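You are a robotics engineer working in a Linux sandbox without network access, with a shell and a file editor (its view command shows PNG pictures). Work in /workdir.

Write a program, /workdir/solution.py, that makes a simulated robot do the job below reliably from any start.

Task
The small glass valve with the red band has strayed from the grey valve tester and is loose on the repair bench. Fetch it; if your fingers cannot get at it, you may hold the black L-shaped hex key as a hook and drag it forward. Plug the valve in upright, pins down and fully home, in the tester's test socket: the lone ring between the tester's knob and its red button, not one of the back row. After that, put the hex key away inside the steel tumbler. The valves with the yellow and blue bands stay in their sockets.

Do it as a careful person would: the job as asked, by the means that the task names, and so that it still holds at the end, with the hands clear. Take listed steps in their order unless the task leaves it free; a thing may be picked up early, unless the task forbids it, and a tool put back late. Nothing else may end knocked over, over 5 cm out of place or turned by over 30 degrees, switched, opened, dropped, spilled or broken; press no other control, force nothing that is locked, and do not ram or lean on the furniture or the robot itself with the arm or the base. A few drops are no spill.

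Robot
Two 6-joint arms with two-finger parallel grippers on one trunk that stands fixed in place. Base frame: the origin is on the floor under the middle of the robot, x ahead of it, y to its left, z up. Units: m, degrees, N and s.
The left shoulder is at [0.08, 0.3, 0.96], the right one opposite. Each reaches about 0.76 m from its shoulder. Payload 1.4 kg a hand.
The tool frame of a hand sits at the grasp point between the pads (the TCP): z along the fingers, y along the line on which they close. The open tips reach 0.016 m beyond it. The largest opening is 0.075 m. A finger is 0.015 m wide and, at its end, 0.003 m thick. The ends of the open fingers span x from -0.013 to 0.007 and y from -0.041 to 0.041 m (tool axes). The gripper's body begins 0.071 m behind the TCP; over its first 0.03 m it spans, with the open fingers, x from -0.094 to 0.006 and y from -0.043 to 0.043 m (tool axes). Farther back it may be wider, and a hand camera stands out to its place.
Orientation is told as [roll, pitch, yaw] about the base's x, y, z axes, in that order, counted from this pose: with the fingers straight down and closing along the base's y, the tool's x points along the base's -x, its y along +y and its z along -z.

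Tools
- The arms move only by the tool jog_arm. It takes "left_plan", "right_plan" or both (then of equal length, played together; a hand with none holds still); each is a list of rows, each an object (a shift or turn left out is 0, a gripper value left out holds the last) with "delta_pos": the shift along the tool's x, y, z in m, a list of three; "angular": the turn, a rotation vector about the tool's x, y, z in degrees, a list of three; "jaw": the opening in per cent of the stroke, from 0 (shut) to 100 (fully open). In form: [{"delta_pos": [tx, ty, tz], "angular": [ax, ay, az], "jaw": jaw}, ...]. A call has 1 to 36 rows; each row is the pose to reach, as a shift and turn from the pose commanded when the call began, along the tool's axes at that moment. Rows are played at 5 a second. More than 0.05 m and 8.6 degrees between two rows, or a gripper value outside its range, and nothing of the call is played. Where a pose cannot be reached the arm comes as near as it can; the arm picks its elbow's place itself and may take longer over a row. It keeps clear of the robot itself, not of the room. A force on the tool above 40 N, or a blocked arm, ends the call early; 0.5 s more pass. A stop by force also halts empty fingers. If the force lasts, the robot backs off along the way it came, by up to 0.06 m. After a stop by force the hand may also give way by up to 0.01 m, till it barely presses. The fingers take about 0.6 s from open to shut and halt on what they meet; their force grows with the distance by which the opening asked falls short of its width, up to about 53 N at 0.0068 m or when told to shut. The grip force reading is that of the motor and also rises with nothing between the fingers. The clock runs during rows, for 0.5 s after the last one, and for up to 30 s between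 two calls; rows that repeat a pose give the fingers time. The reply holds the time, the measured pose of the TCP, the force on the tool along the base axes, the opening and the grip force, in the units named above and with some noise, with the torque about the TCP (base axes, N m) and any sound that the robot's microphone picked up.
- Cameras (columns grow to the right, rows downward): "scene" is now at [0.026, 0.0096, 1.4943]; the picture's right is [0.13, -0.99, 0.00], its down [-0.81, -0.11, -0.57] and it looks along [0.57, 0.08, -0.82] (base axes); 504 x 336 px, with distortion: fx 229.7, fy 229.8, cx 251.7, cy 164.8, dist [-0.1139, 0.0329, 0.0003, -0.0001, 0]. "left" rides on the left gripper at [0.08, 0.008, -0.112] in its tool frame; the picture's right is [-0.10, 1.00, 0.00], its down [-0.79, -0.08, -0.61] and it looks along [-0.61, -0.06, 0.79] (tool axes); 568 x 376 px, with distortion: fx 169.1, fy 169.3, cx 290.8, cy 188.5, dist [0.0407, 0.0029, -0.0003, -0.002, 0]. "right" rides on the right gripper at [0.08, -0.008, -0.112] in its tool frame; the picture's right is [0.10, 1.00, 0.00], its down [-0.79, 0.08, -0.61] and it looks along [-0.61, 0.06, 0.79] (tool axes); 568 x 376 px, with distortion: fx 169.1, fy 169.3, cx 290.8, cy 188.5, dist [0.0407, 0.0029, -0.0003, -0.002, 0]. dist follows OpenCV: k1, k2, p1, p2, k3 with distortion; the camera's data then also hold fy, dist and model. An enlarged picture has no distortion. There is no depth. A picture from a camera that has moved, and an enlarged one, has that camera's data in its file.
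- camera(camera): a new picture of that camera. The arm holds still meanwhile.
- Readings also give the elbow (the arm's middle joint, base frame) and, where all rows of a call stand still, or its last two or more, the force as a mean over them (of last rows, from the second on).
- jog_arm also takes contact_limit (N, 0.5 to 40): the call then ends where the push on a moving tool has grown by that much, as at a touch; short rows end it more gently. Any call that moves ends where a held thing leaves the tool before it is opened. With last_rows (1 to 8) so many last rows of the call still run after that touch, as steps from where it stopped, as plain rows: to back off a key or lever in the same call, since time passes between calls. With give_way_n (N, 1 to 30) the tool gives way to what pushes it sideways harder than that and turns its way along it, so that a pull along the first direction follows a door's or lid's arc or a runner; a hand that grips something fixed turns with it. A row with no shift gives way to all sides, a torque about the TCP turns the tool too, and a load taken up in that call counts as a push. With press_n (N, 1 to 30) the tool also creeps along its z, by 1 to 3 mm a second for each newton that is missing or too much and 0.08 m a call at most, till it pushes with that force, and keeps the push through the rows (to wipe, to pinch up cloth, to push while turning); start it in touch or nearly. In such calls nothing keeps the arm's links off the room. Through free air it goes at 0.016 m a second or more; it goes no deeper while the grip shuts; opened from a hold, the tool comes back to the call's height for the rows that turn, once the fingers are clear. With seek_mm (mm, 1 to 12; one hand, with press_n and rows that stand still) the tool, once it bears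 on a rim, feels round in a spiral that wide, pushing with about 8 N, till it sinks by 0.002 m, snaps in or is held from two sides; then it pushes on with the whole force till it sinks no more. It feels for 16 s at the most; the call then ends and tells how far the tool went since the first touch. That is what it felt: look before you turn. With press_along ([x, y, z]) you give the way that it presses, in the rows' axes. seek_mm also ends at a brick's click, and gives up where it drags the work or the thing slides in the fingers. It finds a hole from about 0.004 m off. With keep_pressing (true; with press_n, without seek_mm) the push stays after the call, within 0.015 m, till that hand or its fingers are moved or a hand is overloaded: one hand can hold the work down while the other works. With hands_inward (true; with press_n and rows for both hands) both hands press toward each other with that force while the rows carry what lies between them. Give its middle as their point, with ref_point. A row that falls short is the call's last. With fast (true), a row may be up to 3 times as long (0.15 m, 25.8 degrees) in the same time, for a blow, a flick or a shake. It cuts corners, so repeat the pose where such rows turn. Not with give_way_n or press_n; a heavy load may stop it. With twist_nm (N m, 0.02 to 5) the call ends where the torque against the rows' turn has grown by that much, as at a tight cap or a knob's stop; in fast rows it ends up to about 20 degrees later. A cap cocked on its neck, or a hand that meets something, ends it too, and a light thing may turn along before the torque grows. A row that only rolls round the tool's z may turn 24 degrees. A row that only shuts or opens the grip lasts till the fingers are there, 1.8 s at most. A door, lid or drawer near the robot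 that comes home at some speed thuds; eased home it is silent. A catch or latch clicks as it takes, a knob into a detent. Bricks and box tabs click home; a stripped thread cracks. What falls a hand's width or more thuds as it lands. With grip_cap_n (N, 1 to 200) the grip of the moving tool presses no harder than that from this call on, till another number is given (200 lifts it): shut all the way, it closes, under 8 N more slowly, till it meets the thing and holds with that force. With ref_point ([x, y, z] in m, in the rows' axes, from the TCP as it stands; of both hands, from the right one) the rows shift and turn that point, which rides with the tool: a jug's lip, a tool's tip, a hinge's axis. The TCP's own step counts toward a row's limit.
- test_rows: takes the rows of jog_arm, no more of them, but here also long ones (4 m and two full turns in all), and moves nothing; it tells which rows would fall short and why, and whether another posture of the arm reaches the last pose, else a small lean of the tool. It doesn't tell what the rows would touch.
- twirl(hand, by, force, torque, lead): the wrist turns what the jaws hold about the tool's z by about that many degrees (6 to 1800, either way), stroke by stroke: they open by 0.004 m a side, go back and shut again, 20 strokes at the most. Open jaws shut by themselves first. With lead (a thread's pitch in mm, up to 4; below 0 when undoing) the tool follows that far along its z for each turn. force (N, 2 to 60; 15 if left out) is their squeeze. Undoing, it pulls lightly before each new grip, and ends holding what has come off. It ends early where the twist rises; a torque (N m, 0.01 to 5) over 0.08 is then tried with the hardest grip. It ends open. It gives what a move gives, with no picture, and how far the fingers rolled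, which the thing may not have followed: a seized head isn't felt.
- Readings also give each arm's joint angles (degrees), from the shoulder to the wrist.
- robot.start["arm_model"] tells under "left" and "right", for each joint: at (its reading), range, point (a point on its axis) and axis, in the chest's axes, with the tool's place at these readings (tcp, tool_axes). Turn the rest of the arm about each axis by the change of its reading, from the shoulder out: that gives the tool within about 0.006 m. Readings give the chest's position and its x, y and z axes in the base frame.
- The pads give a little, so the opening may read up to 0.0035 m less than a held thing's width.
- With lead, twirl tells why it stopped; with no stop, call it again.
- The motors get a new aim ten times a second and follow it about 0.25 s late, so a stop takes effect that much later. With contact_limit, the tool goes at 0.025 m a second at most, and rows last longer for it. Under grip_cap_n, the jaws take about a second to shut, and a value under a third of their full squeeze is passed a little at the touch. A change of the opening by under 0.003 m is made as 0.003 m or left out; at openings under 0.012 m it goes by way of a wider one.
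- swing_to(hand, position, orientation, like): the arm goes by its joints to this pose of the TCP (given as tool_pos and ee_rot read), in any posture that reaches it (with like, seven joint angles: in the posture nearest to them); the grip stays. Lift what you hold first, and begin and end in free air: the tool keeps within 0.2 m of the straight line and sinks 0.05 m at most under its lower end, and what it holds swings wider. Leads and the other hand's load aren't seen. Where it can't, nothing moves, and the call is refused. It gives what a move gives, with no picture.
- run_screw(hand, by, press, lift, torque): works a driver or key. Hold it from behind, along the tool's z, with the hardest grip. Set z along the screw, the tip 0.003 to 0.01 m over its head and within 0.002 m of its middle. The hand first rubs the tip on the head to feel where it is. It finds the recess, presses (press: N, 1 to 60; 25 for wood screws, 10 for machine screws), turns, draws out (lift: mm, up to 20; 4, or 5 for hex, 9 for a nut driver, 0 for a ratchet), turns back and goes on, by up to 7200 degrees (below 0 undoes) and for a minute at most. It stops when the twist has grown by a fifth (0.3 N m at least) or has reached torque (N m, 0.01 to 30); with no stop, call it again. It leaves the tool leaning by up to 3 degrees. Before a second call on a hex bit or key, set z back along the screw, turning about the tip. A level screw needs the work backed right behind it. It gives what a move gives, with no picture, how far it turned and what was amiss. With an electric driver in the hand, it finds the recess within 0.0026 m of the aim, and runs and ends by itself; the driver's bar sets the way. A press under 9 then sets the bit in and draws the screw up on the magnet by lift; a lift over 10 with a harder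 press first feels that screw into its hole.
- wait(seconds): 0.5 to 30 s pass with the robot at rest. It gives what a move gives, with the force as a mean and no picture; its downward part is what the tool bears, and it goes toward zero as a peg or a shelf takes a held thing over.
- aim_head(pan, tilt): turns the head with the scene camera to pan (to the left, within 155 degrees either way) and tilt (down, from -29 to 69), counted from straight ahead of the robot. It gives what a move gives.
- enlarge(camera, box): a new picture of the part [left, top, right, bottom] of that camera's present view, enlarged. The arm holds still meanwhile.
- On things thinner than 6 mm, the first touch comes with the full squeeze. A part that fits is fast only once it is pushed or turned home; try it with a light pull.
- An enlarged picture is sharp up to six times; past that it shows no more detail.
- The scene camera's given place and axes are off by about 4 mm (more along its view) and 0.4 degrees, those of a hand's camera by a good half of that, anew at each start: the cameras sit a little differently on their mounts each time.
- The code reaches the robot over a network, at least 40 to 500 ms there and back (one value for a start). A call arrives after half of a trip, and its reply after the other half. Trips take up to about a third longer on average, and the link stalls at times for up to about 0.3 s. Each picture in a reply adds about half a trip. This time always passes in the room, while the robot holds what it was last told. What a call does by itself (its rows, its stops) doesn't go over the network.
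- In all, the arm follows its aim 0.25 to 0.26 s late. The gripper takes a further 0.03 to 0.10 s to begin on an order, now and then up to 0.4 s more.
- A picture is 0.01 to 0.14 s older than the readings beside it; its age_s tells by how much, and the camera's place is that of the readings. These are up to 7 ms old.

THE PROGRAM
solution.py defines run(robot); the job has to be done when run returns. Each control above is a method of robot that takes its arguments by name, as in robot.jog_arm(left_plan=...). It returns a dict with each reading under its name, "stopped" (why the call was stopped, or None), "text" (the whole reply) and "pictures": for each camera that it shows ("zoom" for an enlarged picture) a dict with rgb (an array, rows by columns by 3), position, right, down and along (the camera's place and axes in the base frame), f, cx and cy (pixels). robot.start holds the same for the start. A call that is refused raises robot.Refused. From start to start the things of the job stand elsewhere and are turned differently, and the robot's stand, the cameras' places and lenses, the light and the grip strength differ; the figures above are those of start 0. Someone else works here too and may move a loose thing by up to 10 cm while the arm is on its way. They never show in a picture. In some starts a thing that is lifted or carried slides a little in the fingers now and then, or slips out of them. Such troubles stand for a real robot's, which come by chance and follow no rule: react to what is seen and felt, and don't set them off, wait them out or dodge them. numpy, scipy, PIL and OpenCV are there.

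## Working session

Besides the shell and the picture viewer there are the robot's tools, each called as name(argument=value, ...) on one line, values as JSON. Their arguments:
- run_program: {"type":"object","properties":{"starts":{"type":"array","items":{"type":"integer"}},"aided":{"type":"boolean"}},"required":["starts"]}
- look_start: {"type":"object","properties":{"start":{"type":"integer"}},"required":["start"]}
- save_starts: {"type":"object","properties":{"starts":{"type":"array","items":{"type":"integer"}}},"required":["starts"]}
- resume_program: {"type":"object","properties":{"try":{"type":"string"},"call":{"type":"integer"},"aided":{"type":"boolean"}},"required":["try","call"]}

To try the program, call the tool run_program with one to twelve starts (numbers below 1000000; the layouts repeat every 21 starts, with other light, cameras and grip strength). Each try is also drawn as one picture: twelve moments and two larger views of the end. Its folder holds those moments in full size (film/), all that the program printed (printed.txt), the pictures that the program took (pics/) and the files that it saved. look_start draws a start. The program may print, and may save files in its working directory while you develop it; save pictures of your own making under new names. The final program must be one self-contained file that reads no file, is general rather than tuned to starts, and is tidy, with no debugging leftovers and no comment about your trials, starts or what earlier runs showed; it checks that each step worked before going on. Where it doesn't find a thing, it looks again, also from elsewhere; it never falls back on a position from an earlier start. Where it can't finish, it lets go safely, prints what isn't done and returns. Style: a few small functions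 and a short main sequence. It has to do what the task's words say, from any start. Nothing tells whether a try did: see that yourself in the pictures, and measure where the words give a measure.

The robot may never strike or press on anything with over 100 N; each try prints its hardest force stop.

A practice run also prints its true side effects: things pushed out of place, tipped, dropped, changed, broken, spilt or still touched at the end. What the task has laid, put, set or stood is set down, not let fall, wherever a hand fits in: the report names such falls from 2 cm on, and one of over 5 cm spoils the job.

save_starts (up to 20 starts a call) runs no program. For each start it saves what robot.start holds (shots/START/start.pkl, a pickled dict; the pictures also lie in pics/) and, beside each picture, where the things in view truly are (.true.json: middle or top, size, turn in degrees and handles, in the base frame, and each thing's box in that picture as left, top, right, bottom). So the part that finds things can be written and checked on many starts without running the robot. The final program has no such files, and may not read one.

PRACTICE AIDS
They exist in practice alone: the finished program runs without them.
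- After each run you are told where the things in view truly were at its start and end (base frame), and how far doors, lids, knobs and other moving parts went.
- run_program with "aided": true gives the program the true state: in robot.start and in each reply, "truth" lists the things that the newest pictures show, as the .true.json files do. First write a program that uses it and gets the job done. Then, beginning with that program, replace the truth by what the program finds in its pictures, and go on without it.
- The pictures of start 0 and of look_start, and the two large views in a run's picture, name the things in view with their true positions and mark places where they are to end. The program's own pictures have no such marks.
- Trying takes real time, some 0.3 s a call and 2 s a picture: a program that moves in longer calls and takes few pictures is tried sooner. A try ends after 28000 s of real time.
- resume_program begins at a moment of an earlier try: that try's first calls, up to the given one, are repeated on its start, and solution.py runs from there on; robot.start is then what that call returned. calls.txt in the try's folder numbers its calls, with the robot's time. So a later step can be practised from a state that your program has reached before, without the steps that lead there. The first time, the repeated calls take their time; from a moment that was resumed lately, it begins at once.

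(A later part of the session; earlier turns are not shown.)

```bash
cd /workdir && cat src/a_geom.py src/b_view.py src/c_arm.py
```

```text
"""Plug the stray valve into the tester's test socket, then put the hex key in the tumbler.

Places are given in the tester's frame: the origin is on the panel in the middle of the test
socket, x points to the tester's back, y to its left and z up. Units: m, degrees, N.
"""
from contextlib import suppress
from dataclasses import dataclass

import cv2
import numpy as np
from scipy.ndimage import map_coordinates
from scipy.spatial.transform import Rotation

X, Y, Z = np.eye(3)
BENCH = -0.070                      # the bench top lies this far under the tester's panel
STROKE = 0.075                      # the jaws' largest opening


class Trouble(Exception):
    """A step did not work."""


# ---------------------------------------------------------------- geometry

def pose(turn=(0, 0, 0), shift=(0, 0, 0)):
    """4x4 transforms from rotation vectors and shifts; both may be stacked."""
    turn, shift = np.broadcast_arrays(np.radians(turn), np.asarray(shift, float))
    out = np.zeros(turn.shape[:-1] + (4, 4))
    matrices = Rotation.from_rotvec(turn.reshape(-1, 3).copy()).as_matrix()
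    out[..., :3, :3] = matrices.reshape(turn.shape + (3,))
    out[..., :3, 3], out[..., 3, 3] = shift, 1
    return out


def frame(axes, origin):
    """The transform with these three axes and this origin."""
    return pose(Rotation.from_matrix(np.transpose(axes)).as_rotvec(degrees=True), origin)


def inverse(transform):
    return np.linalg.inv(transform)


def place(transform, points):
    """Points (n x 3) carried by a transform, or by each of a stack of them."""
    return points @ np.swapaxes(transform[..., :3, :3], -1, -2) + transform[..., None, :3, 3]


def gap(start, end):
    """Shift and rotation vector, along the outer axes, from one pose to another."""
    turn = end[..., :3, :3] @ np.swapaxes(start[..., :3, :3], -1, -2)
    vectors = Rotation.from_matrix(turn.reshape(-1, 3, 3)).as_rotvec(degrees=True)
    return np.concatenate([end[..., :3, 3] - start[..., :3, 3],
                           vectors.reshape(turn.shape[:-1])], -1)


def size(vectors):
    return np.linalg.norm(vectors, axis=-1)


def unit(vectors):
    return vectors / (size(vectors)[..., None] + 1e-12)


def about(axis, angles):
    return pose(np.multiply.outer(angles, axis))


FINGERS_DOWN = about(Y, 180)


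def pointing(position, heading, lean, roll=0):
    """Tool pose whose fingers lean from straight down toward a heading."""
    return (pose(shift=position) @ about(Z, heading) @ about(-Y, lean) @ FINGERS_DOWN
            @ about(Z, roll))


def bearing(vector):
    return np.degrees(np.arctan2(vector[..., 1], vector[..., 0]))


def circle(count):
    angles = np.arange(count) * 2 * np.pi / count
    return np.c_[np.cos(angles), np.sin(angles), np.zeros(count)]


def grid(*values):
    """Every combination of the values, one to a row."""
    return np.stack(np.meshgrid(*values, indexing="ij"), -1).reshape(-1, len(values))


def linearised(function, values):
    """A function's flattened result, and its derivatives; it has to take stacked values."""
    results = function(values + 1e-5 * np.eye(len(values) + 1, len(values), -1))
    results = results.reshape(len(results), -1)
    return results[0], (results[1:] - results[0]).T / 1e-5


def estimate(model, measured, noise, mean, spread):
    """The likeliest values, given a prior (mean, covariance) and model(values) = measured.
    Returns them with their covariance and the worst misfit in standard deviations."""
    values, measured, noise = mean, np.ravel(measured), np.ravel(noise)
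    for _ in range(4):
        expected, rates = linearised(model, values)
        gain = np.linalg.solve(rates @ spread @ rates.T + np.diag(noise ** 2), rates @ spread).T
        values = mean + gain @ (measured - expected + rates @ (values - mean))
    off = values - mean
    worst = max(np.abs((measured - expected) / noise).max(), np.abs(off / np.sqrt(np.diag(spread))).max())
    return values, spread - gain @ rates @ spread, worst


# ---------------------------------------------------------------- pictures

RED = np.float32([1, -1.5, 0.5])


def camera_pose(picture):
    return frame([picture["right"], picture["down"], picture["along"]], picture["position"])


@dataclass
class View:
    """A picture with the pose of its camera."""
    picture: dict
    pose: np.ndarray

    def __post_init__(self):
        p = self.picture
        self.rgb = p["rgb"].astype(np.float32)
        self.eye = self.pose[:3, 3]
        self.lens = np.array([[p["f"], 0, p["cx"]], [0, p.get("fy", p["f"]), p["cy"]], [0, 0, 1]])
        self.distortion = np.array(p.get("dist", np.zeros(5)), float)

    def project(self, points, camera=None):
        """Pixels of points; those behind the camera land far outside the picture."""
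        camera = self.pose if camera is None else camera
        local = place(inverse(camera), np.atleast_2d(points))
        flat = np.clip(local[..., :2] / np.maximum(local[..., 2:], 1e-6), -2.5, 2.5)
        k1, k2, p1, p2, _ = self.distortion
        r2, tangential = (flat ** 2).sum(-1, keepdims=True), np.array([p2, p1])
        flat = flat * (1 + k1 * r2 + k2 * r2 ** 2 + 2 * (flat @ tangential)[..., None])
        return (flat + r2 * tangential) * np.diag(self.lens)[:2] + self.lens[:2, 2]

    def on_level(self, pixels, height):
        """Where the rays through the pixels meet a level plane."""
        pixels = np.array(pixels, float).reshape(-1, 1, 2)
        flat = cv2.undistortPoints(pixels, self.lens, self.distortion)[:, 0]
        rays = np.c_[flat, np.ones(len(flat))] @ self.pose[:3, :3].T
        return self.eye + rays * ((height - self.eye[2]) / rays[:, 2:])

    def shows(self, pixels):
        return ((pixels > 3) & (pixels < np.array(self.rgb.shape[1::-1]) - 4)).all(-1)

    def brightness(self):
        return np.log(self.rgb[..., 0] + 15)

    def redness(self, blur=0.5):
        """About 1 on red things, about 0 on grey and on brown ones."""
        return np.log(cv2.GaussianBlur(self.rgb, (0, 0), blur) + 5) @ RED

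    def scale(self, point):
        """Pixels to the metre at a point."""
        return self.lens[0, 0] / size(point - self.eye)

    def at(self, image, points):
        """Values of an image of this view where it shows these points; nan where it doesn't."""
        pixels = self.project(points.reshape(-1, 3))
        return map_coordinates(image, pixels.T[::-1], order=1, cval=np.nan).reshape(points.shape[:-1])


class Camera:
    """One of the robot's cameras; locate(picture) tells where it truly was."""

    def __init__(self, robot, name, locate):
        self.robot, self.name, self.locate = robot, name, locate
        self.whole = None

    def look(self):
        picture = self.robot.camera(camera=self.name)["pictures"][self.name]
        self.whole = View(picture, self.locate(picture))
        return self.whole

    def zoom(self, point, width):
        """A new picture, from where the last look was taken, of about this width round a point."""
        whole = View(self.whole.picture, self.locate(self.whole.picture))
        full = np.array(whole.rgb.shape[1::-1])
        part = width * whole.lens[0, 0] / size(point - whole.eye) / full[0]
        half = full / 2 * np.clip(part, 1 / 6, 0.8)
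        middle = np.clip(whole.project(point)[0], half, full - half)
        reply = self.robot.enlarge(camera=self.name, box=np.r_[middle - half, middle + half].tolist())
        return View(reply["pictures"]["zoom"], self.locate(reply["pictures"]["zoom"]))


def sample(image, pixels):
    """Values of an image at pixels (m x n x 2)."""
    return cv2.remap(image, pixels.astype(np.float32), None, cv2.INTER_CUBIC)


def slopes(image, blur=0.8):
    smooth = cv2.GaussianBlur(image, (0, 0), blur)
    return np.stack([cv2.Scharr(smooth, -1, 1, 0), cv2.Scharr(smooth, -1, 0, 1)], -1) / 32


def blobs(mask):
    """Middles and areas of the patches in a mask."""
    _, _, stats, middles = cv2.connectedComponentsWithStats(mask.astype(np.uint8))
    return middles[1:], stats[1:, cv2.CC_STAT_AREA]


def outline_in(view, points, tangents, camera=None):
    """Pixels, normals toward the bright side, and weights of an outline's points."""
    pixels = view.project(points, camera)
    along = view.project(points + 1e-4 * tangents, camera) - pixels
    length = size(along) + 1e-12
    return pixels, along[:, ::-1] * [1, -1] / length[:, None], length / length.sum()


def match_outline(slope, pixels, normals, weights, reach):
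    """The shift that lays an outline on the picture's edges, and the share of it that fits."""
    shift, pixels = np.zeros(2), pixels - 0.6 * normals       # blur makes bright things look larger
    for span, step in ((reach, max(1, reach / 60)), (2, 0.25), (0.25, 0.0625)):
        steps = np.arange(-span, span + 1e-6, step)
        shifts = shift + grid(steps, steps)
        found = sample(slope, pixels + shifts[:, None])
        strength, across = size(found), (found * normals).sum(-1)
        best = np.argmax((across * np.abs(across) / (strength + 0.02) ** 1.5) @ weights)
        shift = shifts[best]
    return shift, ((across[best] > 0.8 * strength[best]) & (strength[best] > 0.03)) @ weights


# ---------------------------------------------------------------- the tester

def disc(radius):
    return radius * circle(24), circle(24)


def oblong(half_x, half_y):
    normals = np.repeat([X, Y, -X, -Y], 8, axis=0)
    along = np.cross(Z, normals) * np.tile(np.linspace(-0.85, 0.85, 8), 4)[:, None]
    return (normals + along) * [half_x, half_y, 0], normals


# A mark is its middle and its outlines: (shape, height of its near edge, of its far edge,
# +1 if bright inside or -1 if dark).
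RING = [(disc(0.0117), 0.002, 0.003, 1), (disc(0.0093), 0.003, 0.0025, -1)]
MARKS = {"meter": ([0.105, -0.0995, 0], [(oblong(0.026, 0.0423), 0.0057, 0.002, 1)]),
         "button": ([-0.005, -0.09, 0], [(disc(0.0087), 0.0054, 0.0067, 1)]),
         "knob": ([0, 0.095, 0], [(disc(0.0087), 0.0183, 0.0194, 1)]),
         "socket": ([0, 0, 0], RING),
         "spare": ([0.115, 0.12, 0], RING)}


def mark_outline(name, eye):
    middle, outlines = MARKS[name]
    points, tangents = [], []
    for (edge, normals), near, far, sign in outlines:
        facing = ((eye - middle - edge) * normals).sum(1) > 0
        points.append(middle + edge + np.outer(np.where(facing, near, far), Z))
        tangents.append(sign * np.cross(Z, normals))
    return np.vstack(points), np.vstack(tangents)


def register(view, camera, mean, spread):
    """Correct an estimate (mean, covariance) so that the tester's marks fall where the picture
    shows them; camera(values) is the camera's pose. Also returns the names of the marks seen."""
    slope, values, doubt, seen, worst = slopes(view.brightness()), mean, spread, {}, 0

    def pixels_of(points):
        return lambda values: view.project(points, camera(values))

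    for name in 2 * list(MARKS):
        at = camera(values)
        points, tangents = mark_outline(name, at[:3, 3])
        middle = points.mean(0)
        pixel, rates = linearised(pixels_of(middle), values)
        if not view.shows(pixel) or unit(at[:3, 3] - middle)[2] < 0.3:      # too flat a view misleads
            continue
        reach = min(80, 3 + 3 * np.sqrt(np.linalg.eigvalsh(rates @ doubt @ rates.T)[1]))
        shift, share = match_outline(slope, *outline_in(view, points, tangents, at), reach)
        if share > 0.7:
            noise = 0.3 + 0.0002 * view.lens[0, 0] / size(middle - at[:3, 3])
            seen[name] = middle, pixel + shift, [noise] * 2
            middles, pixels, noises = map(np.array, zip(*seen.values()))
            values, doubt, worst = estimate(pixels_of(middles), pixels, noises, mean, spread)
    return (values, doubt, list(seen)) if worst < 4 else (mean, spread, [])


def guess_tester(view):
    """Rough pose of the tester: a red button with a bright meter and knob on a dark panel."""
    spots, areas = blobs(view.redness() > 0.4)
    spots = spots[(areas > 2) & (areas < 120)]
    if not len(spots):
        return None
    meter = grid([0.09, 0.105, 0.12], [-0.13, -0.1, -0.07], [0])
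    panel = np.r_[grid([-0.04, 0.04], [-0.21, -0.14, -0.04, 0.04, 0.13], [0]),
                  grid([0.08, 0.13], [-0.19, -0.17, -0.03], [0])]
    probes = np.r_[meter, [[0, 0.095, 0.019]], panel]
    buttons = np.vstack([view.on_level(spots, z) for z in np.arange(0.75, 1.05, 0.02)])
    poses = (pose(shift=buttons)[:, None] @ about(Z, np.arange(-120, 120, 2))
             @ pose(shift=[0.005, 0.09, -0.006])).reshape(-1, 4, 4)
    light = view.at(view.brightness(), place(poses, probes))
    scores = light[:, :9].mean(1) + 0.5 * light[:, 9] - 1.5 * np.maximum(light[:, 10:], 3.5).mean(1)
    scores = np.nan_to_num(scores - light[:, 10:].std(1), nan=-99)
    return poses[np.argmax(scores)]


def locate_tester(view, rough):
    """The tester's pose from its marks, or None if they are not there."""
    def camera(values):
        return pose(values[..., :1] * Z, values[..., 1:]) @ inverse(rough) @ view.pose

    values, _, seen = register(view, camera, np.zeros(4), np.diag([2, 0.01, 0.01, 0.015]) ** 2)
    return view.pose @ inverse(camera(values)) if len(seen) >= 4 else None


# ---------------------------------------------------------------- the arms

SHOULDER_DOWN = np.eye(6)[1]        # this joint alone lowers the hand nearly straight


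class Chain:
    """An arm's kinematics as its readings tell them, in the base frame."""
    JOINTS = [0, 1, 3, 4, 5, 6]

    def __init__(self, start, side):
        model, chest = start["arm_model"][side], np.array(start["chest position"])
        self.home, limits, points, axes = (np.array(model[key], float)[self.JOINTS]
                                           for key in ("at", "range", "point", "axis"))
        self.low, self.high = limits.T
        self.points, self.axes = points + chest, axes / size(axes)[:, None]
        self.tool = frame(model["tool_axes"], model["tcp"] + chest)
        self.twists = np.zeros((6, 4, 4))
        self.twists[:, :3, :3] = np.cross(np.eye(3), self.axes[:, None])
        self.twists[:, :3, 3] = np.cross(self.points, self.axes)
        self.leftward = np.sign(axes[0, 2])

    def links(self, joints):
        """How each link is displaced from where it was at the start."""
        angles = np.radians(joints - self.home)[..., None, None]
        links = np.eye(4) + np.sin(angles) * self.twists + (1 - np.cos(angles)) * (self.twists @ self.twists)
        for joint in range(1, 6):
            links[..., joint, :, :] = links[..., joint - 1, :, :] @ links[..., joint, :, :]
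        return links

    def forward(self, joints):
        return self.links(joints)[..., 5, :, :] @ self.tool

    def solve(self, goals, seed=None):
        """Joint angles for one or many tool poses, and whether they reach them."""
        joints = np.zeros(goals.shape[:-2] + (6,)) + ([0, 40, 80, 30, 90, 0] if seed is None else seed)
        if seed is None:
            joints[..., 0] = self.leftward * bearing(goals[..., :3, 3] - self.points[0])
        for _ in range(25):
            links = self.links(joints)
            at = links[..., 5, :, :] @ self.tool
            error = gap(at, goals) * np.repeat([1000, 3], 3)
            if np.abs(error).max(initial=0) < 0.01:
                break
            axes = (links[..., :3, :3] @ self.axes[..., None])[..., 0]
            levers = at[..., None, :3, 3] - place(links, self.points[:, None])[..., 0, :]
            rates = np.concatenate([np.radians(1000 * np.cross(axes, levers)), 3 * axes], -1)
            normal = rates @ np.swapaxes(rates, -1, -2) + 0.02 * np.eye(6)
            step = np.linalg.solve(normal, rates @ error[..., None])[..., 0]
            step *= 25 / np.maximum(np.abs(step).max(-1, keepdims=True), 25)
            joints = np.clip(joints + step, self.low + [0, 0, 20, 0, 0, 0], self.high)
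        return joints, size(error) < 0.5

    def leeway(self, joints):
        """Degrees to the nearest joint limit; a nearly straight elbow counts as one."""
        return np.minimum(joints - self.low - [0, 0, 25, 0, 0, 0], self.high - joints).min(-1)


class Arm:
    """One arm, with an estimate of how its true pose differs from its readings."""
    # Joint offsets, turn and shift of the shoulder, turn and shift of the camera on its mount.
    DOUBT = np.r_[[4] * 6, [1.5] * 3, [0.02] * 3, [0.25] * 3, [0.0025] * 3]
    DRIFT = np.r_[[0.05] * 6, [0.02] * 3, [0.0003] * 3, [0] * 6]
    STIFFNESS = np.array([80, 80, 80, 10, 10, 10])      # N m / rad
    WIGGLE = np.outer(np.linspace(2, 0, 16) * (-1) ** np.arange(16), [0.3, 1, -1, -0.7, 0.45, 0.4])

    def __init__(self, robot, side):
        self.robot, self.side, self.chain = robot, side, Chain(robot.start, side)
        self.errors, self.spread = np.zeros(18), np.diag(self.DOUBT ** 2)
        self.base, self.calibrated, self.marks_seen, self.sounds = np.eye(4), False, [], ""
        self.camera = Camera(robot, side, lambda picture: self.camera_at(picture, self.errors))
        self.mount = inverse(self.chain.tool) @ camera_pose(robot.start["pictures"][side])
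        self.thing, self.hold = None, None          # what it holds, and the tool's pose on that
        self.read(robot.start)
        self.commanded = self.joints

    def read(self, reply):
        def reading(name):
            return np.array(reply[f"{self.side}_{name}"])

        turn = Rotation.from_euler("xyz", reading("ee_rot"), degrees=True).as_rotvec(degrees=True)
        told = pose(turn, reading("tool_pos")) @ FINGERS_DOWN
        self.joints = self.chain.solve(told, reading("joint angles")[Chain.JOINTS])[0]
        self.opening, self.stopped = float(reading("gripper_width")), reply["stopped"]
        self.sounds += f" {reply.get('heard', '')}"

    @property
    def load(self):
        """Points of what it holds, in the tool's frame."""
        return place(inverse(self.hold), self.thing.body) if self.thing else np.zeros((0, 3))

    def held(self):
        """Pose of what it holds."""
        return self.tool() @ inverse(self.hold)

    def mounting(self, errors):
        shoulder = self.chain.points[0]
        return self.base @ pose(errors[..., 6:9], shoulder + errors[..., 9:12]) @ pose(shift=-shoulder)

    def shoulder(self):
        return place(self.base, self.chain.points[:1])[0]

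    def tool(self, joints=None, errors=None):
        """True pose of the tool in the tester's frame."""
        joints = self.joints if joints is None else joints
        errors = self.errors if errors is None else errors
        return self.mounting(errors) @ self.chain.forward(joints + errors[..., :6])

    def solve(self, goals, seed=None):
        """Readings at which the tool truly has these poses, and whether they can be reached."""
        joints, reached = self.chain.solve(inverse(self.mounting(self.errors)) @ goals, seed)
        joints = joints - self.errors[:6]
        return joints, reached & (self.chain.leeway(joints) > 0)

    def reach(self, goal, seed=None):
        joints, reached = self.solve(goal, seed)
        if not np.all(reached):
            raise Trouble(f"the {self.side} arm does not reach")
        return joints

    def camera_at(self, picture, errors):
        on_hand = inverse(self.chain.forward(self.joints)) @ camera_pose(picture)
        return self.tool(errors=errors) @ on_hand @ pose(errors[..., 12:15], errors[..., 15:])

    def correct(self, view):
        """Refine the estimate by the tester's marks in a fresh view; returns the view, corrected."""
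        self.errors, self.spread, self.marks_seen = register(
            view, lambda errors: self.camera_at(view.picture, errors),
            self.errors, self.spread + np.diag(self.DRIFT ** 2))
        return View(view.picture, self.camera.locate(view.picture))

    def correct_by(self, view, point, pixel, noise):
        """Refine the estimate by where a fresh view shows a known point."""
        self.errors, self.spread, _ = estimate(
            lambda errors: view.project(point, self.camera_at(view.picture, errors)),
            pixel, [noise] * 2, self.errors, self.spread + 4 * np.diag(self.DRIFT ** 2))

    def look(self):
        return self.correct(self.camera.look())

    def play(self, path, jaw=None, may_block=False):
        """Command these joint angles one after the other."""
        steps = gap(np.eye(4), inverse(self.chain.forward(self.commanded)) @ self.chain.forward(np.array(path)))
        rows = [{"delta_pos": step[:3].tolist(), "angular": step[3:].tolist()} for step in steps]
        if jaw is not None:
            rows[0]["jaw"] = 100 * min(jaw / STROKE, 1)
        self.read(self.robot.jog_arm(**{self.side + "_plan": rows}))
        self.commanded, stopped = path[-1], self.stopped
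        if stopped:
            self.swing(self.joints)
            if not (may_block and "blocked" in stopped):
                raise Trouble(f"the {self.side} arm stopped: {stopped}")

    def swing(self, joints):
        goal = self.chain.forward(joints)
        angles = Rotation.from_matrix((goal @ FINGERS_DOWN)[:3, :3]).as_euler("xyz", degrees=True)
        self.read(self.robot.swing_to(hand=self.side, position=goal[:3, 3].tolist(),
                                      orientation=angles.tolist(), like=np.insert(joints, 2, 0).tolist()))
        self.commanded = joints

    def go(self, *stations, pace=0.04):
        """Move straight, joint-wise, through these angles, by about this distance a row."""
        path = [self.commanded]
        for station in stations:
            tools = self.chain.forward(np.linspace(path[-1], station, 9))
            steps = gap(tools[:-1], tools[1:])
            rows = 8 * max(size(steps[:, :3]).max() / pace, size(steps[:, 3:]).max() / 7)
            path += list(np.linspace(path[-1], station, int(rows + 0.99) + 1)[1:])
        path.append(path[-1])
        for first in range(1, len(path), 30):
            self.play(path[first:first + 30])

    def settle(self, joints):
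        """Come to rest at these angles: a small, fading wiggle works the joints' friction off."""
        if np.abs(joints - self.commanded).max() > 1.5:
            self.go(joints, pace=0.012)
        self.play([joints, *(joints + self.WIGGLE)])

    def lower(self, joints):
        """From rest above these angles, go down to them by the shoulder alone."""
        self.go(joints + 0.4 * SHOULDER_DOWN, pace=0.008)
        for _ in range(2):
            short = joints[1] - self.joints[1]
            if short > 0.3:
                self.play([self.commanded + short * SHOULDER_DOWN] * 2)

    def touch(self, joints):
        """Go down till the hand, or its load, bears lightly on what it meets near these angles."""
        self.settle(joints - 1.5 * SHOULDER_DOWN)
        self.go(joints + 1.1 * SHOULDER_DOWN, pace=0.006)
        for _ in range(4):
            height = self.tool()[2, 3]
            self.go(self.commanded + 0.6 * SHOULDER_DOWN, pace=0.006)
            if height - self.tool()[2, 3] < 0.002:
                break

    def push(self, joints, force):
        """Press straight down at these angles. The aim is moved by as much as each soft joint
        yields to the force, so that the hand stays as it is. The force swells and fades again."""
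        rises = linearised(lambda joints: self.tool(joints)[..., 2, 3], joints)[1][0]
        yields = -np.degrees(np.degrees(rises)) / self.STIFFNESS
        forces = np.interp(np.arange(25), [0, 9, 13, 23], [4, force, force, 4])
        self.play(joints + np.outer(forces, yields), may_block=True)

    def lift(self, degrees):
        self.go(self.commanded - degrees * SHOULDER_DOWN, pace=0.015)

    def set_jaws(self, opening):
        self.play([self.commanded] * 4, jaw=opening)
```

```bash
cd /workdir && cat src/d_find.py src/e_plan.py
```

```text
# ---------------------------------------------------------------- finding the loose things
# The valve's frame has its origin at the pins' tips and z toward its top. The key's frame has
# its origin in the bend, z along the long arm and the short arm along y.

VALVE_RADIUS, BAND, MICA = 0.0107, np.array([0.0098, 0.0168]), 0.0515
KEY_LONG, KEY_SHORT, KEY_HALF = 0.092, 0.033, 0.0025
KEY_BODY = np.array([KEY_SHORT * Y, 0 * Z, KEY_LONG * Z])
TUMBLER_RADIUS, TUMBLER_BORE = 0.0372, 0.0315
TUMBLER_RIM, TUMBLER_FLOOR = BENCH + 0.087, BENCH + 0.005
WORK_AREA = np.array([[-0.19, -0.45], [0.19, 0.55]])


def lying(position, heading, flip=0):
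    """Pose of a thing whose z lies level toward a heading; its x points down unless flipped."""
    return pose(shift=position) @ about(Z, heading) @ about(Y, 90) @ about(Z, flip)


def in_work_area(points):
    return ((points[..., :2] > WORK_AREA[0]) & (points[..., :2] < WORK_AREA[1])).all(-1)


def on_tester(points, margin=0.0):
    return (np.abs(points[..., :2] - [0.05, -0.04]) < np.array([0.11, 0.2]) + margin).all(-1)


def bench_cells(height, step):
    cells = grid(*(np.arange(low, high, step) for low, high in WORK_AREA.T), [height])
    return cells[~on_tester(cells)]


def band_outline(eye):
    """The red band's outline as seen from a point, in the valve's frame."""
    edge = np.degrees(np.arccos(min(1, VALVE_RADIUS / size(eye[:2]))))
    arc = about(Z, bearing(eye) + edge * np.linspace(-0.8, 0.8, 10))[:, :3, 0]
    sides = about(Z, bearing(eye) + edge * np.repeat([1, -1], 6))[:, :3, 0]
    heights = np.r_[np.repeat(BAND, 10), np.tile(np.linspace(*BAND, 10)[2:-2], 2)]
    tangents = np.r_[np.cross(Z, arc), np.cross(arc, Z), np.outer(np.repeat([1, -1], 6), Z)]
    return VALVE_RADIUS * np.r_[arc, arc, sides] + np.outer(heights, Z), tangents


def band_edges(view, valve, search):
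    """Points of the band's outline, with the normals and the distances along them at which the
    picture shows its edges. The band is looked for as far as search from where it should be."""
    scale = view.scale(valve[:3, 3])
    points, tangents = band_outline(place(inverse(valve), view.eye[None])[0])
    pixels, normals, weights = outline_in(view, place(valve, points), tangents @ valve[:3, :3].T)
    red = cv2.GaussianBlur(view.rgb @ RED, (0, 0), max(0.8, 0.0003 * scale))
    slope = slopes(red / sample(red, pixels + search * scale * circle(8)[:, None, :2]).max(initial=5))
    pixels = pixels + match_outline(slope, pixels, normals, weights, search * scale)[0]
    steps = np.linspace(-1, 1, 41) * max(2, 0.001 * scale)
    across = (sample(slope, pixels[:, None] + steps[:, None] * normals[:, None]) * normals[:, None]).sum(-1)
    best = across.argmax(1)
    good = (across.max(1) > max(0.04, 0.35 * np.percentile(across.max(1), 75))) & (best % 40 > 0)
    good &= good.mean() > 0.4
    return points[good], normals[good], ((pixels * normals).sum(-1) + steps[best])[good], tangents[good, 2] ** 2


def trace_band(views, start, doubt):
    """Fit the valve's pose to the red band's edges. doubt: how far the band may be turned about,
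    and shifted along, the axes of start. Returns the pose and each view's share of edges seen."""
    middle, values = pose(shift=BAND.mean() * Z), np.zeros(7)
    scales = [view.scale(start[:3, 3]) for view in views]

    def valve(values):
        return start @ middle @ pose(values[..., :3], values[..., 3:6]) @ inverse(middle)

    def model(values):      # the last value tells how much narrower shade makes the band look
        return np.concatenate([(view.project(place(valve(values), points)) * normals).sum(-1)
                               + scale * sides * values[..., 6:]
                               for view, scale, (points, normals, _, sides) in zip(views, scales, edges)], -1)

    for search in (3 * max(doubt[3:]), 0.003):
        edges = [band_edges(view, valve(values), search) for view in views]
        counts = [len(edge[0]) for edge in edges]
        if any(counts):
            values, _, _ = estimate(model, np.concatenate([edge[2] for edge in edges]),
                                    np.repeat(0.4 + 0.0002 * np.array(scales), counts),
                                    np.zeros(7), np.diag([*doubt, 0.001]) ** 2)
    return valve(values), np.array(counts) / 32


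def on_socket(view):
    """The view, shifted so that the test socket falls exactly where the picture shows it."""
    outline = outline_in(view, *mark_outline("socket", view.eye))
    shift, share = match_outline(slopes(view.brightness(), 1.2), *outline, 0.003 * view.scale(0 * Z))
    x, y = view.lens[:2, 2] + shift * (share > 0.45)
    return View(dict(view.picture, cx=x, cy=y), view.pose)


def body_score(view, valves):
    """How well the view shows, at these poses, a bright mica arc between a grey dome and a grey
    core, with the wooden bench beside them."""
    logs = np.log(cv2.GaussianBlur(view.rgb, (0, 0), max(0.5, 0.0004 * view.scale(valves[0, :3, 3]))) + 4)
    warmth, light = logs[..., 0] - logs[..., 2], logs[..., 1:].mean(-1)
    eyes = unit(place(inverse(valves), view.eye[None])[:, 0] - MICA * Z)
    facing = valves @ pose(np.outer(bearing(eyes), Z), MICA * Z)
    dome = facing @ pose(np.outer(np.degrees(np.arcsin(eyes[:, 2])), -Y), 0.0045 * Z)
    arc, spokes = about(Z, np.linspace(-60, 60, 9))[:, :3, 0], about(X, np.linspace(-100, 100, 9))[:, :3, 2]
    mica, over, under = (view.at(light, place(facing, radius * arc + height * Z))
                         for radius, height in ((0.0089, 0), (0.0083, 0.002), (0.0103, -0.0016)))
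    ridge = np.clip(np.minimum(mica - over, mica - under).reshape(-1, 3, 3).mean(-1) / 0.25, -1, 1)
    outside, inside = (view.at(warmth, place(dome, radius * spokes)) for radius in (0.0125, 0.006))
    beside, core = (view.at(warmth, place(facing, grid([0], [-half, half], [-0.021, -0.017, -0.013])))
                    for half in (0.0085, 0.002))
    grey = np.clip(np.c_[outside - inside, beside - core].reshape(-1, 5, 3).mean(-1) / 0.45, -1, 1)
    return np.nan_to_num(ridge.min(-1) + ridge.mean(-1) + 2 * grey.mean(-1)) / 4


def likeliest_body(view):
    """The best match for a valve that stands on the bench, and its score."""
    height, width = view.rgb.shape[:2]
    pixels = grid(np.arange(0, width, 1.6), np.arange(0, height, 1.6))
    feet = view.on_level(pixels, BENCH + MICA) - MICA * Z
    plugged = clearance(view.on_level(pixels, MICA)[:, None], FITTINGS) < 0.01
    steep = unit(view.eye - feet)[:, 2] > 0.52
    valves = pose(shift=feet[in_work_area(feet) & ~on_tester(feet) & ~plugged & steep])
    if not len(valves):
        return None, 0
    return max((polish(lambda valves: body_score(view, valves), valve, [0], [0.0004])
                for valve in valves[np.argsort(-body_score(view, valves))[:3]]), key=lambda found: found[1])


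def red_spots(view):
    """Middles of the red patches that are about as large as the band, with the level under each."""
    strength = cv2.GaussianBlur(view.rgb @ RED, (0, 0), 0.8)
    for pixel, area in zip(*blobs((view.redness(1) > 0.35) & (strength > 8))):
        level = 0 if on_tester(view.on_level(pixel, 0.012)[0]) else BENCH
        spot = view.on_level(pixel, level + BAND.mean())[0]
        off_button = size(pixel - view.project(MARKS["button"][0] + 0.004 * Z)[0]) / view.scale(spot)
        if in_work_area(spot) and area > 8 and 4e-5 < area / view.scale(spot) ** 2 < 8e-4 and off_button > 0.015:
            yield spot, level


def fit_valve(view, spot, level):
    """Pose of a standing or lying valve whose band shows at a spot, and how well it fits."""
    upright = spot + 0.008 * unit((spot - view.eye) * [1, 1, 0])
    flat = view.on_level(view.project(spot), level + 1.6 * VALVE_RADIUS)[0] - 0.6 * VALVE_RADIUS * Z
    starts = [(pose(shift=upright), [0.5, 0.5, 0.01, 0.003, 0.003, 0.001])]
    starts += [(lying(flat, heading), [15, 1, 0.01, 0.001, 0.003, 0.003]) for heading in range(0, 180, 30)]
    valve, share = max((trace_band([view], start @ pose(shift=-BAND.mean() * Z), doubt) for start, doubt in starts),
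                       key=lambda fit: fit[1])
    if valve[2, 2] > 0.7:
        return pose(shift=valve[:3, 3] * [1, 1, 0] + level * Z), share[0]
    ends = valve @ pose([[0, 0, 0], [180, 0, 0]], [[0, 0, 0], [0, 0, BAND.sum()]])
    return ends[np.argmax(body_score(view, ends))], share[0]


def spot_valve(camera, view):
    """The valve's pose, by its body or else by its red band; or None."""
    valve, score = likeliest_body(view)
    if score > 0.5:
        valve, score = likeliest_body(camera.zoom(valve[:3, 3] + 0.04 * Z, 0.12))
        if score > 0.62:
            return valve
    for spot, _ in red_spots(view):
        close = camera.zoom(spot, 0.17)
        for spot, level in red_spots(close):
            valve, share = fit_valve(close, spot, level)
            if share > 0.6:
                return valve
    return None


def confirm_valve(arm, valve):
    """The valve's pose if the hand's camera shows the outline of its glass there, else None. What
    little it is off is put down to the arm."""
    top = place(valve, 0.057 * Z[None])
    view = arm.camera.zoom(top[0], 0.12)
    toward, scale = unit(view.eye - top[0]), view.scale(top[0])
    side = unit(np.cross(valve[:3, 2], toward))
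    angles = np.r_[[-90] * 6, np.linspace(-75, 75, 12), [90] * 6]
    spokes = about(toward, angles)[:, :3, :3] @ np.cross(toward, side)
    depths = np.r_[np.linspace(0.02, 0.003, 6), [0] * 12, np.linspace(0.003, 0.02, 6)]
    points = top + 0.0102 * spokes - np.outer(depths, valve[:3, 2])
    pixels, normals, _ = outline_in(view, points, np.cross(spokes, toward))
    shifts = scale * grid(*[np.arange(-0.01, 0.01, 0.0003)] * 2)
    found = np.stack([sample(slopes(np.log(view.rgb[..., colour] + 10), 0.0004 * scale), pixels + shifts[:, None])
                      for colour in (0, 2)])
    across, strength = ((found * normals).sum(-1) ** 2).sum(0), (found ** 2).sum((0, -1))
    fits = ((2 * across - strength) / (strength + (60 / scale) ** 2)).reshape(-1, 4, 6).mean(-1)
    scores = (fits.min(-1) + fits.mean(-1)) / 2
    if scores.max() < 0.54:
        return None
    arm.correct_by(view, top, view.project(top) + shifts[np.argmax(scores)], 0.0015 * scale)
    return valve


def key_score(view, light, keys, hidden=0):
    """How much darker than the bench beside and beyond it every stretch of these keys looks.
    So many of its four stretches may be out of sight, if one end of the long arm shows."""
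    line = np.r_[np.outer(np.linspace(0.012, KEY_LONG - 0.004, 9), Z),
                 np.outer(np.linspace(0.012, KEY_SHORT - 0.004, 3), Y)]
    beside = 0.0075 * np.repeat([Y, Z], [9, 3], axis=0)
    beyond = np.array([(KEY_LONG + 0.006) * Z, (KEY_SHORT + 0.006) * Y, -0.008 * Z, -0.008 * Y])
    values = view.at(light, place(keys, np.r_[line, line + beside, line - beside, beyond]))
    middle, one, other, ends = np.split(values, [12, 24, 36], -1)
    stretches = (np.minimum(one, other) - middle).reshape(-1, 4, 3).mean(-1)
    parts = np.ma.masked_invalid(np.clip(np.c_[stretches, ends - middle[:, [8, 11, 0, 9]]], -0.2, 0.6))
    enough = (parts[:, :4].count(-1) >= 4 - hidden) & (parts[:, 3:5].count(-1) > 0)
    return (parts.min(-1) + parts[:, :4].mean(-1)).filled(0) * enough


def polish(score, best, turns, steps):
    """Nudge a pose along the bench, and about the vertical, toward a higher score."""
    for turn, step in zip(turns, steps):
        nudges = grid(*[np.arange(-3, 4) * step] * 2, np.unique(np.arange(-2, 3) * turn))
        here = best[:3, 3]
        poses = pose(nudges[:, 2:] * Z, here + nudges * [1, 1, 0]) @ pose(shift=-here) @ best
        scores = score(poses)
        best = poses[np.argmax(scores)]
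    return best, scores.max()


def likeliest_key(view):
    """The best match for a thin dark L on the bench, and its score."""
    light, cells = cv2.GaussianBlur(view.brightness(), (0, 0), 0.7), bench_cells(BENCH + KEY_HALF, 0.003)
    around = view.at(light, cells[:, None] + 0.009 * circle(8))
    ridge = np.nan_to_num(np.minimum(around[:, :4], around[:, 4:]).max(1) - view.at(light, cells))
    cells = cells[np.argsort(-ridge)[:min(600, 1 + (ridge > 0.2).sum())]]
    headings, flips = grid(np.arange(0, 360, 6), [0, 180]).T
    keys = (lying(cells[:, None], headings, flips) @ pose(shift=-0.012 * Z)).reshape(-1, 4, 4)
    rough = keys[np.argsort(-key_score(view, light, keys))[:4]]
    return max((polish(lambda keys: key_score(view, light, keys), key, (2, 0.7), (0.0015, 0.0005))
                for key in rough), key=lambda found: found[1])


def spot_key(camera, view):
    """The key's pose on the bench, or None."""
    key, score = likeliest_key(view)
    if score > 0.55:
        key, score = likeliest_key(camera.zoom(place(key, KEY_BODY).mean(0), 0.22))
    return key if score > 0.85 else None


def confirm_key(arm, key):
    """The key's pose if the hand's camera shows it, past the fingers, about there; else None."""
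    view = arm.camera.zoom(place(key, KEY_BODY).mean(0), 0.25)
    light = cv2.GaussianBlur(view.brightness(), (0, 0), 0.7)
    for finger in np.split(finger_points(arm.opening), 2, axis=1):
        pixels = view.project(place(arm.tool(), finger.reshape(-1, 3)))
        cv2.fillConvexPoly(light, cv2.convexHull(pixels.astype(np.int32)), np.nan)

    def score(keys):
        return key_score(view, light, keys, hidden=2) - 10 * size(place(keys - key, KEY_BODY)).mean(-1)

    seen, best = polish(score, key, (2, 1, 0.5), (0.002, 0.001, 0.0005))
    return seen if best > 0.8 else None


def likeliest_tumbler(view):
    """The best match for a shiny ring round a darker inside, and its score."""
    slope, ring = slopes(view.brightness(), 1), circle(28)

    def score(poses):
        inner = view.project(place(poses, TUMBLER_BORE * ring - 0.0055 * Z))
        outer = view.project(place(poses, TUMBLER_RADIUS * ring - 0.002 * Z))
        normals = (np.roll(inner, 1, -2) - np.roll(inner, -1, -2))[..., ::-1] * [1, -1]
        normals /= size(normals)[..., None] + 1e-9
        inner, outer = ((found * normals).sum(-1) / (size(found) + 0.015)
                        for found in (sample(slope, inner), sample(slope, outer)))
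        return (2 * inner * np.abs(inner) + outer ** 2).mean(-1) / 3

    cells = bench_cells(TUMBLER_RIM, 0.0035)
    poses = pose(shift=cells[view.shows(view.project(cells))])
    if not len(poses):
        return None, 0
    return polish(score, poses[np.argmax(score(poses))], (0, 0), (0.001, 0.0003))


def spot_tumbler(camera, view):
    """The pose of the tumbler's rim, or None."""
    rim, score = likeliest_tumbler(view)
    if score > 0.5:
        rim, score = likeliest_tumbler(camera.zoom(rim[:3, 3], 0.3))
    return rim if score > 0.55 else None


# ---------------------------------------------------------------- planning

def block(middle, half=(0, 0), radius=0.0, top=0.0, hollow=-1.0):
    """An upright obstacle: a box with rounded edges, or a tube if it has a hollow radius."""
    return [*middle[:2], *half, radius, top, hollow]


FLOORS = [block((0, 0), (9, 9), top=BENCH), block((0.05, -0.04), (0.11, 0.2))]  # bench and panel
FITTINGS = [block(MARKS["knob"][0], radius=0.016, top=0.02),
            block((-0.003, -0.145), (0.004, 0.055), 0.012, 0.012),              # buttons and switch
            block((0.115, 0.045), (0, 0.025), 0.013, 0.062)]                    # the other valves
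# Only the strip of bench in front of the tester is taken to be bare: low gear may stand beside
# the tester, tall gear farther off.
FEET = [block((0.464, 0), (0.5, 9), top=BENCH + 0.008)]
LOW_GEAR = [block((0.482, 0), (0.5, 9), top=BENCH + 0.048)]
TALL_GEAR = [block((0.7, 0), (0.5, 9), top=0.15), block((0.4, -0.8), (0.48, 0.47), top=0.07),
             block((0.4, -1.02), (0.5, 0.47), top=0.18)]


def clearance(points, blocks):
    """The least distance of a set of points (the last axis but one) from the obstacles."""
    least = np.inf
    for x, y, half_x, half_y, radius, top, hollow in blocks:
        out = np.abs(points[..., :2] - [x, y]) - [half_x, half_y]
        across = size(np.maximum(out, 0)) + np.minimum(out.max(-1), 0)
        beside = np.maximum(across - radius, hollow - across) if hollow > 0 else across - radius
        least = np.minimum(least, np.maximum(beside, points[..., 2] - top).min(-1, initial=np.inf))
    return least


def finger_points(opening):
    """Rows of points round the fingers, from their tips to their roots."""
    tip = grid([-0.007, 0.007], opening / 2 + np.array([0, 0.003]), [0.016])
    tip[2:, 2] = 0.009                      # the fingers slant, and so do their ends
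    root = grid([-0.085, 0], opening / 2 + np.array([0, 0.03]), [-0.071])
    finger = np.linspace(tip, root, 10)
    return np.concatenate([finger, finger * [1, -1, 1]], 1)


def hand_clearance(arm, tools, opening, blocks):
    """How far the hand and its camera stay from the obstacles; the fingertips are left out."""
    body = grid(np.linspace(-0.094, 0.006, 4), np.linspace(-0.045, 0.045, 4), [-0.071, -0.1])
    wrist = np.vstack([0.035 * circle(6) + [-0.044, 0, z] for z in (-0.14, -0.19)])
    camera = place(arm.mount, grid([-0.014, 0.014], [-0.014, 0.014], [-0.026, 0]))
    stalk = np.linspace(camera.mean(0), [-0.02, 0, -0.14], 5)
    fingers = finger_points(opening)
    bulk = place(tools, np.r_[body, wrist, camera, stalk, fingers[4:].reshape(-1, 3)])
    slim = place(tools, fingers[1:4].reshape(-1, 3))
    return np.minimum(clearance(bulk, blocks + LOW_GEAR + TALL_GEAR), clearance(slim, blocks))


def rate(arm, tools, opening, blocks):
    """A merit for room and ease at each of these tool poses; -inf for impossible ones."""
    merits = np.full(len(tools), -np.inf)
    wrists = place(tools, np.array([[-0.044, 0, -0.167]]))[:, 0]
    tips = place(tools, finger_points(opening)[0])
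    left = np.flatnonzero((size(wrists - arm.shoulder()) < 0.64) & (wrists[:, 2] > tools[:, 2, 3])
                          & (clearance(tips, FLOORS) > -0.004))
    room = np.minimum(hand_clearance(arm, tools[left], opening, FLOORS + blocks), clearance(tips[left], blocks))
    left, room = left[room > 0.002], room[room > 0.002]
    if len(left):
        joints, reached = arm.solve(tools[left])
        leeway = arm.chain.leeway(joints)
        ease = -20 / np.maximum(leeway, 3) - np.abs(joints[:, 4] - 90) / 60
        risk = (0.013 / np.minimum(room, 0.025)) ** 2 + 8 * (clearance(tips[left], FEET) < 0)
        merits[left] = np.where(reached & (leeway > 3), ease - risk, -np.inf)
    return merits


@dataclass
class Choices:
    """Poses to choose from, each with a merit."""
    poses: np.ndarray
    merits: np.ndarray

    @staticmethod
    def only(one):
        return Choices(one[None], np.zeros(1))

    def shun(self, one):
        """Think less of this pose, and of those like it."""
        self.merits -= 3 * np.exp(-size(gap(self.poses, one) / np.repeat([0.015, 15], 3)) ** 2)


def options(arm, thing, places, holds, blocks):
    """Tool poses, and their merits, by the thing's place, its spin and the hold on it."""
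    tools = (places.poses[:, None] @ thing.spins)[:, :, None] @ holds.poses
    merits = rate(arm, tools.reshape(-1, 4, 4), thing.gape, blocks).reshape(tools.shape[:3])
    return tools, merits + places.merits[:, None, None] + holds.merits


def best_tool(arm, thing, places, hold, blocks):
    """The best tool pose at which a thing, held so, is at one of the places."""
    tools, merits = options(arm, thing, places, Choices.only(hold), blocks)
    if np.isinf(merits.max()):
        raise Trouble(f"the {arm.side} hand has no room there with the {thing.name}")
    return tools.reshape(-1, 4, 4)[np.argmax(merits)]


def plan(arms, thing, at, targets, blocks):
    """An arm and a hold that take a thing to a target, and None. Where that can't be done well
    in one go, they take it to a resting place for a second go, which is returned instead."""
    def table(places):
        return np.array([options(arm, thing, places, thing.holds, blocks)[1].max(1) for arm in arms])

    takes, puts = table(Choices.only(at)), table(targets).max(1, keepdims=True)
    totals = takes + puts
    if totals.max() < -7:
        free = clearance(place(thing.rests.poses, thing.body), blocks) > 0.03
        rests = table(thing.rests) + np.where(free, 0, -np.inf)[:, None]
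        totals = np.concatenate([totals, takes + rests + (rests + puts).max((0, 2))[:, None] - 3], 1)
    if np.isinf(totals.max()):
        raise Trouble(f"no hand gets at the {thing.name}")
    arm, rest, hold = np.unravel_index(np.argmax(totals), totals.shape)
    return arms[arm], thing.holds.poses[hold], thing.rests.poses[rest - 1] if rest else None


def travel(arm, goal, blocks=(block((0, 0), (9, 9), top=0.066),)):
    """Go to these joint angles by a way that keeps the hand and its load over the obstacles."""
    lifts, blocks = grid(*[np.arange(0, 33, 2)] * 2), [*FLOORS, *blocks]
    lifts = lifts[np.argsort(lifts.sum(1), kind="stable")]
    starts, ends = (end - lift[:, None] * SHOULDER_DOWN for end, lift in zip((arm.commanded, goal), lifts.T))
    tools = arm.tool(np.linspace(starts, ends, 24))
    tips = place(tools, np.r_[finger_points(arm.opening)[0], arm.load])
    room = np.minimum(hand_clearance(arm, tools, arm.opening, blocks),
                      clearance(tips, blocks + LOW_GEAR + TALL_GEAR)).min(0)
    room[np.minimum(arm.chain.leeway(starts), arm.chain.leeway(ends)) < 0] = -1
    best = np.argmax(np.minimum(room, 0.028))
    arm.go(starts[best], ends[best], goal)


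def lookouts(arm):
    """Joint angles high over the bench from which the hand's camera looks down at it."""
    x, y, z, turn, lean, roll = grid([-0.2, -0.12, -0.04, 0.04], np.arange(-0.3, 0.5, 0.09), [0.14, 0.19],
                                     [-25, 0, 25], [0, 22, 44], [-70, -35, 0, 35, 70]).T
    points = np.c_[x, y, z]
    tools = pointing(points, bearing(points - arm.shoulder()) + turn, lean, roll)
    joints, reached = arm.solve(tools[hand_clearance(arm, tools, STROKE, FITTINGS) > 0.05])
    return joints[reached & (arm.chain.leeway(joints) > 8)]


def in_sight(arm, joints, points):
    """Which of the points the hand's camera would see, past its own fingers, from these angles."""
    local = place(inverse(arm.tool(joints) @ arm.mount), points)
    across, down = np.moveaxis(local[..., :2] / np.maximum(local[..., 2:], 1e-6), -1, 0)
    return (np.abs(across) < 1.4) & (-0.95 < down) & (down < np.abs(across) / 3 - 0.15) & (size(local) < 0.45)


def survey(arm, count):
    """Lookouts that together show the bench round the tester from the right and from the left,
    so that nothing stays hidden behind the gear on it."""
    joints, cells = lookouts(arm), bench_cells(BENCH, 0.03)
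    rays = (arm.tool(joints) @ arm.mount)[:, None, :3, 3] - cells
    slants = rays / size(rays)[..., None] @ np.array([[-0.1, -0.7, 0.7], [-0.1, 0.7, 0.7]]).T
    shown = in_sight(arm, joints, cells)[..., None] * np.maximum(slants, 0) ** 8
    unseen = np.exp(-size(cells - 0.1 * X) ** 2 / 0.1)[:, None] * np.ones(2)
    for _ in range(count):
        best = np.argmax((shown * unseen).sum((1, 2)))
        unseen *= 1 - shown[best]
        yield joints[best]


def spread_out(rows, count):
    """So many of the rows as differ most from each other, beginning with a middling one."""
    chosen = [np.argmin(size(rows - rows.mean(0)))] if len(rows) else []
    while len(chosen) < min(count, len(rows)):
        chosen.append(np.argmax(size(rows[:, None] - rows[chosen]).min(1)))
    return rows[chosen]
```

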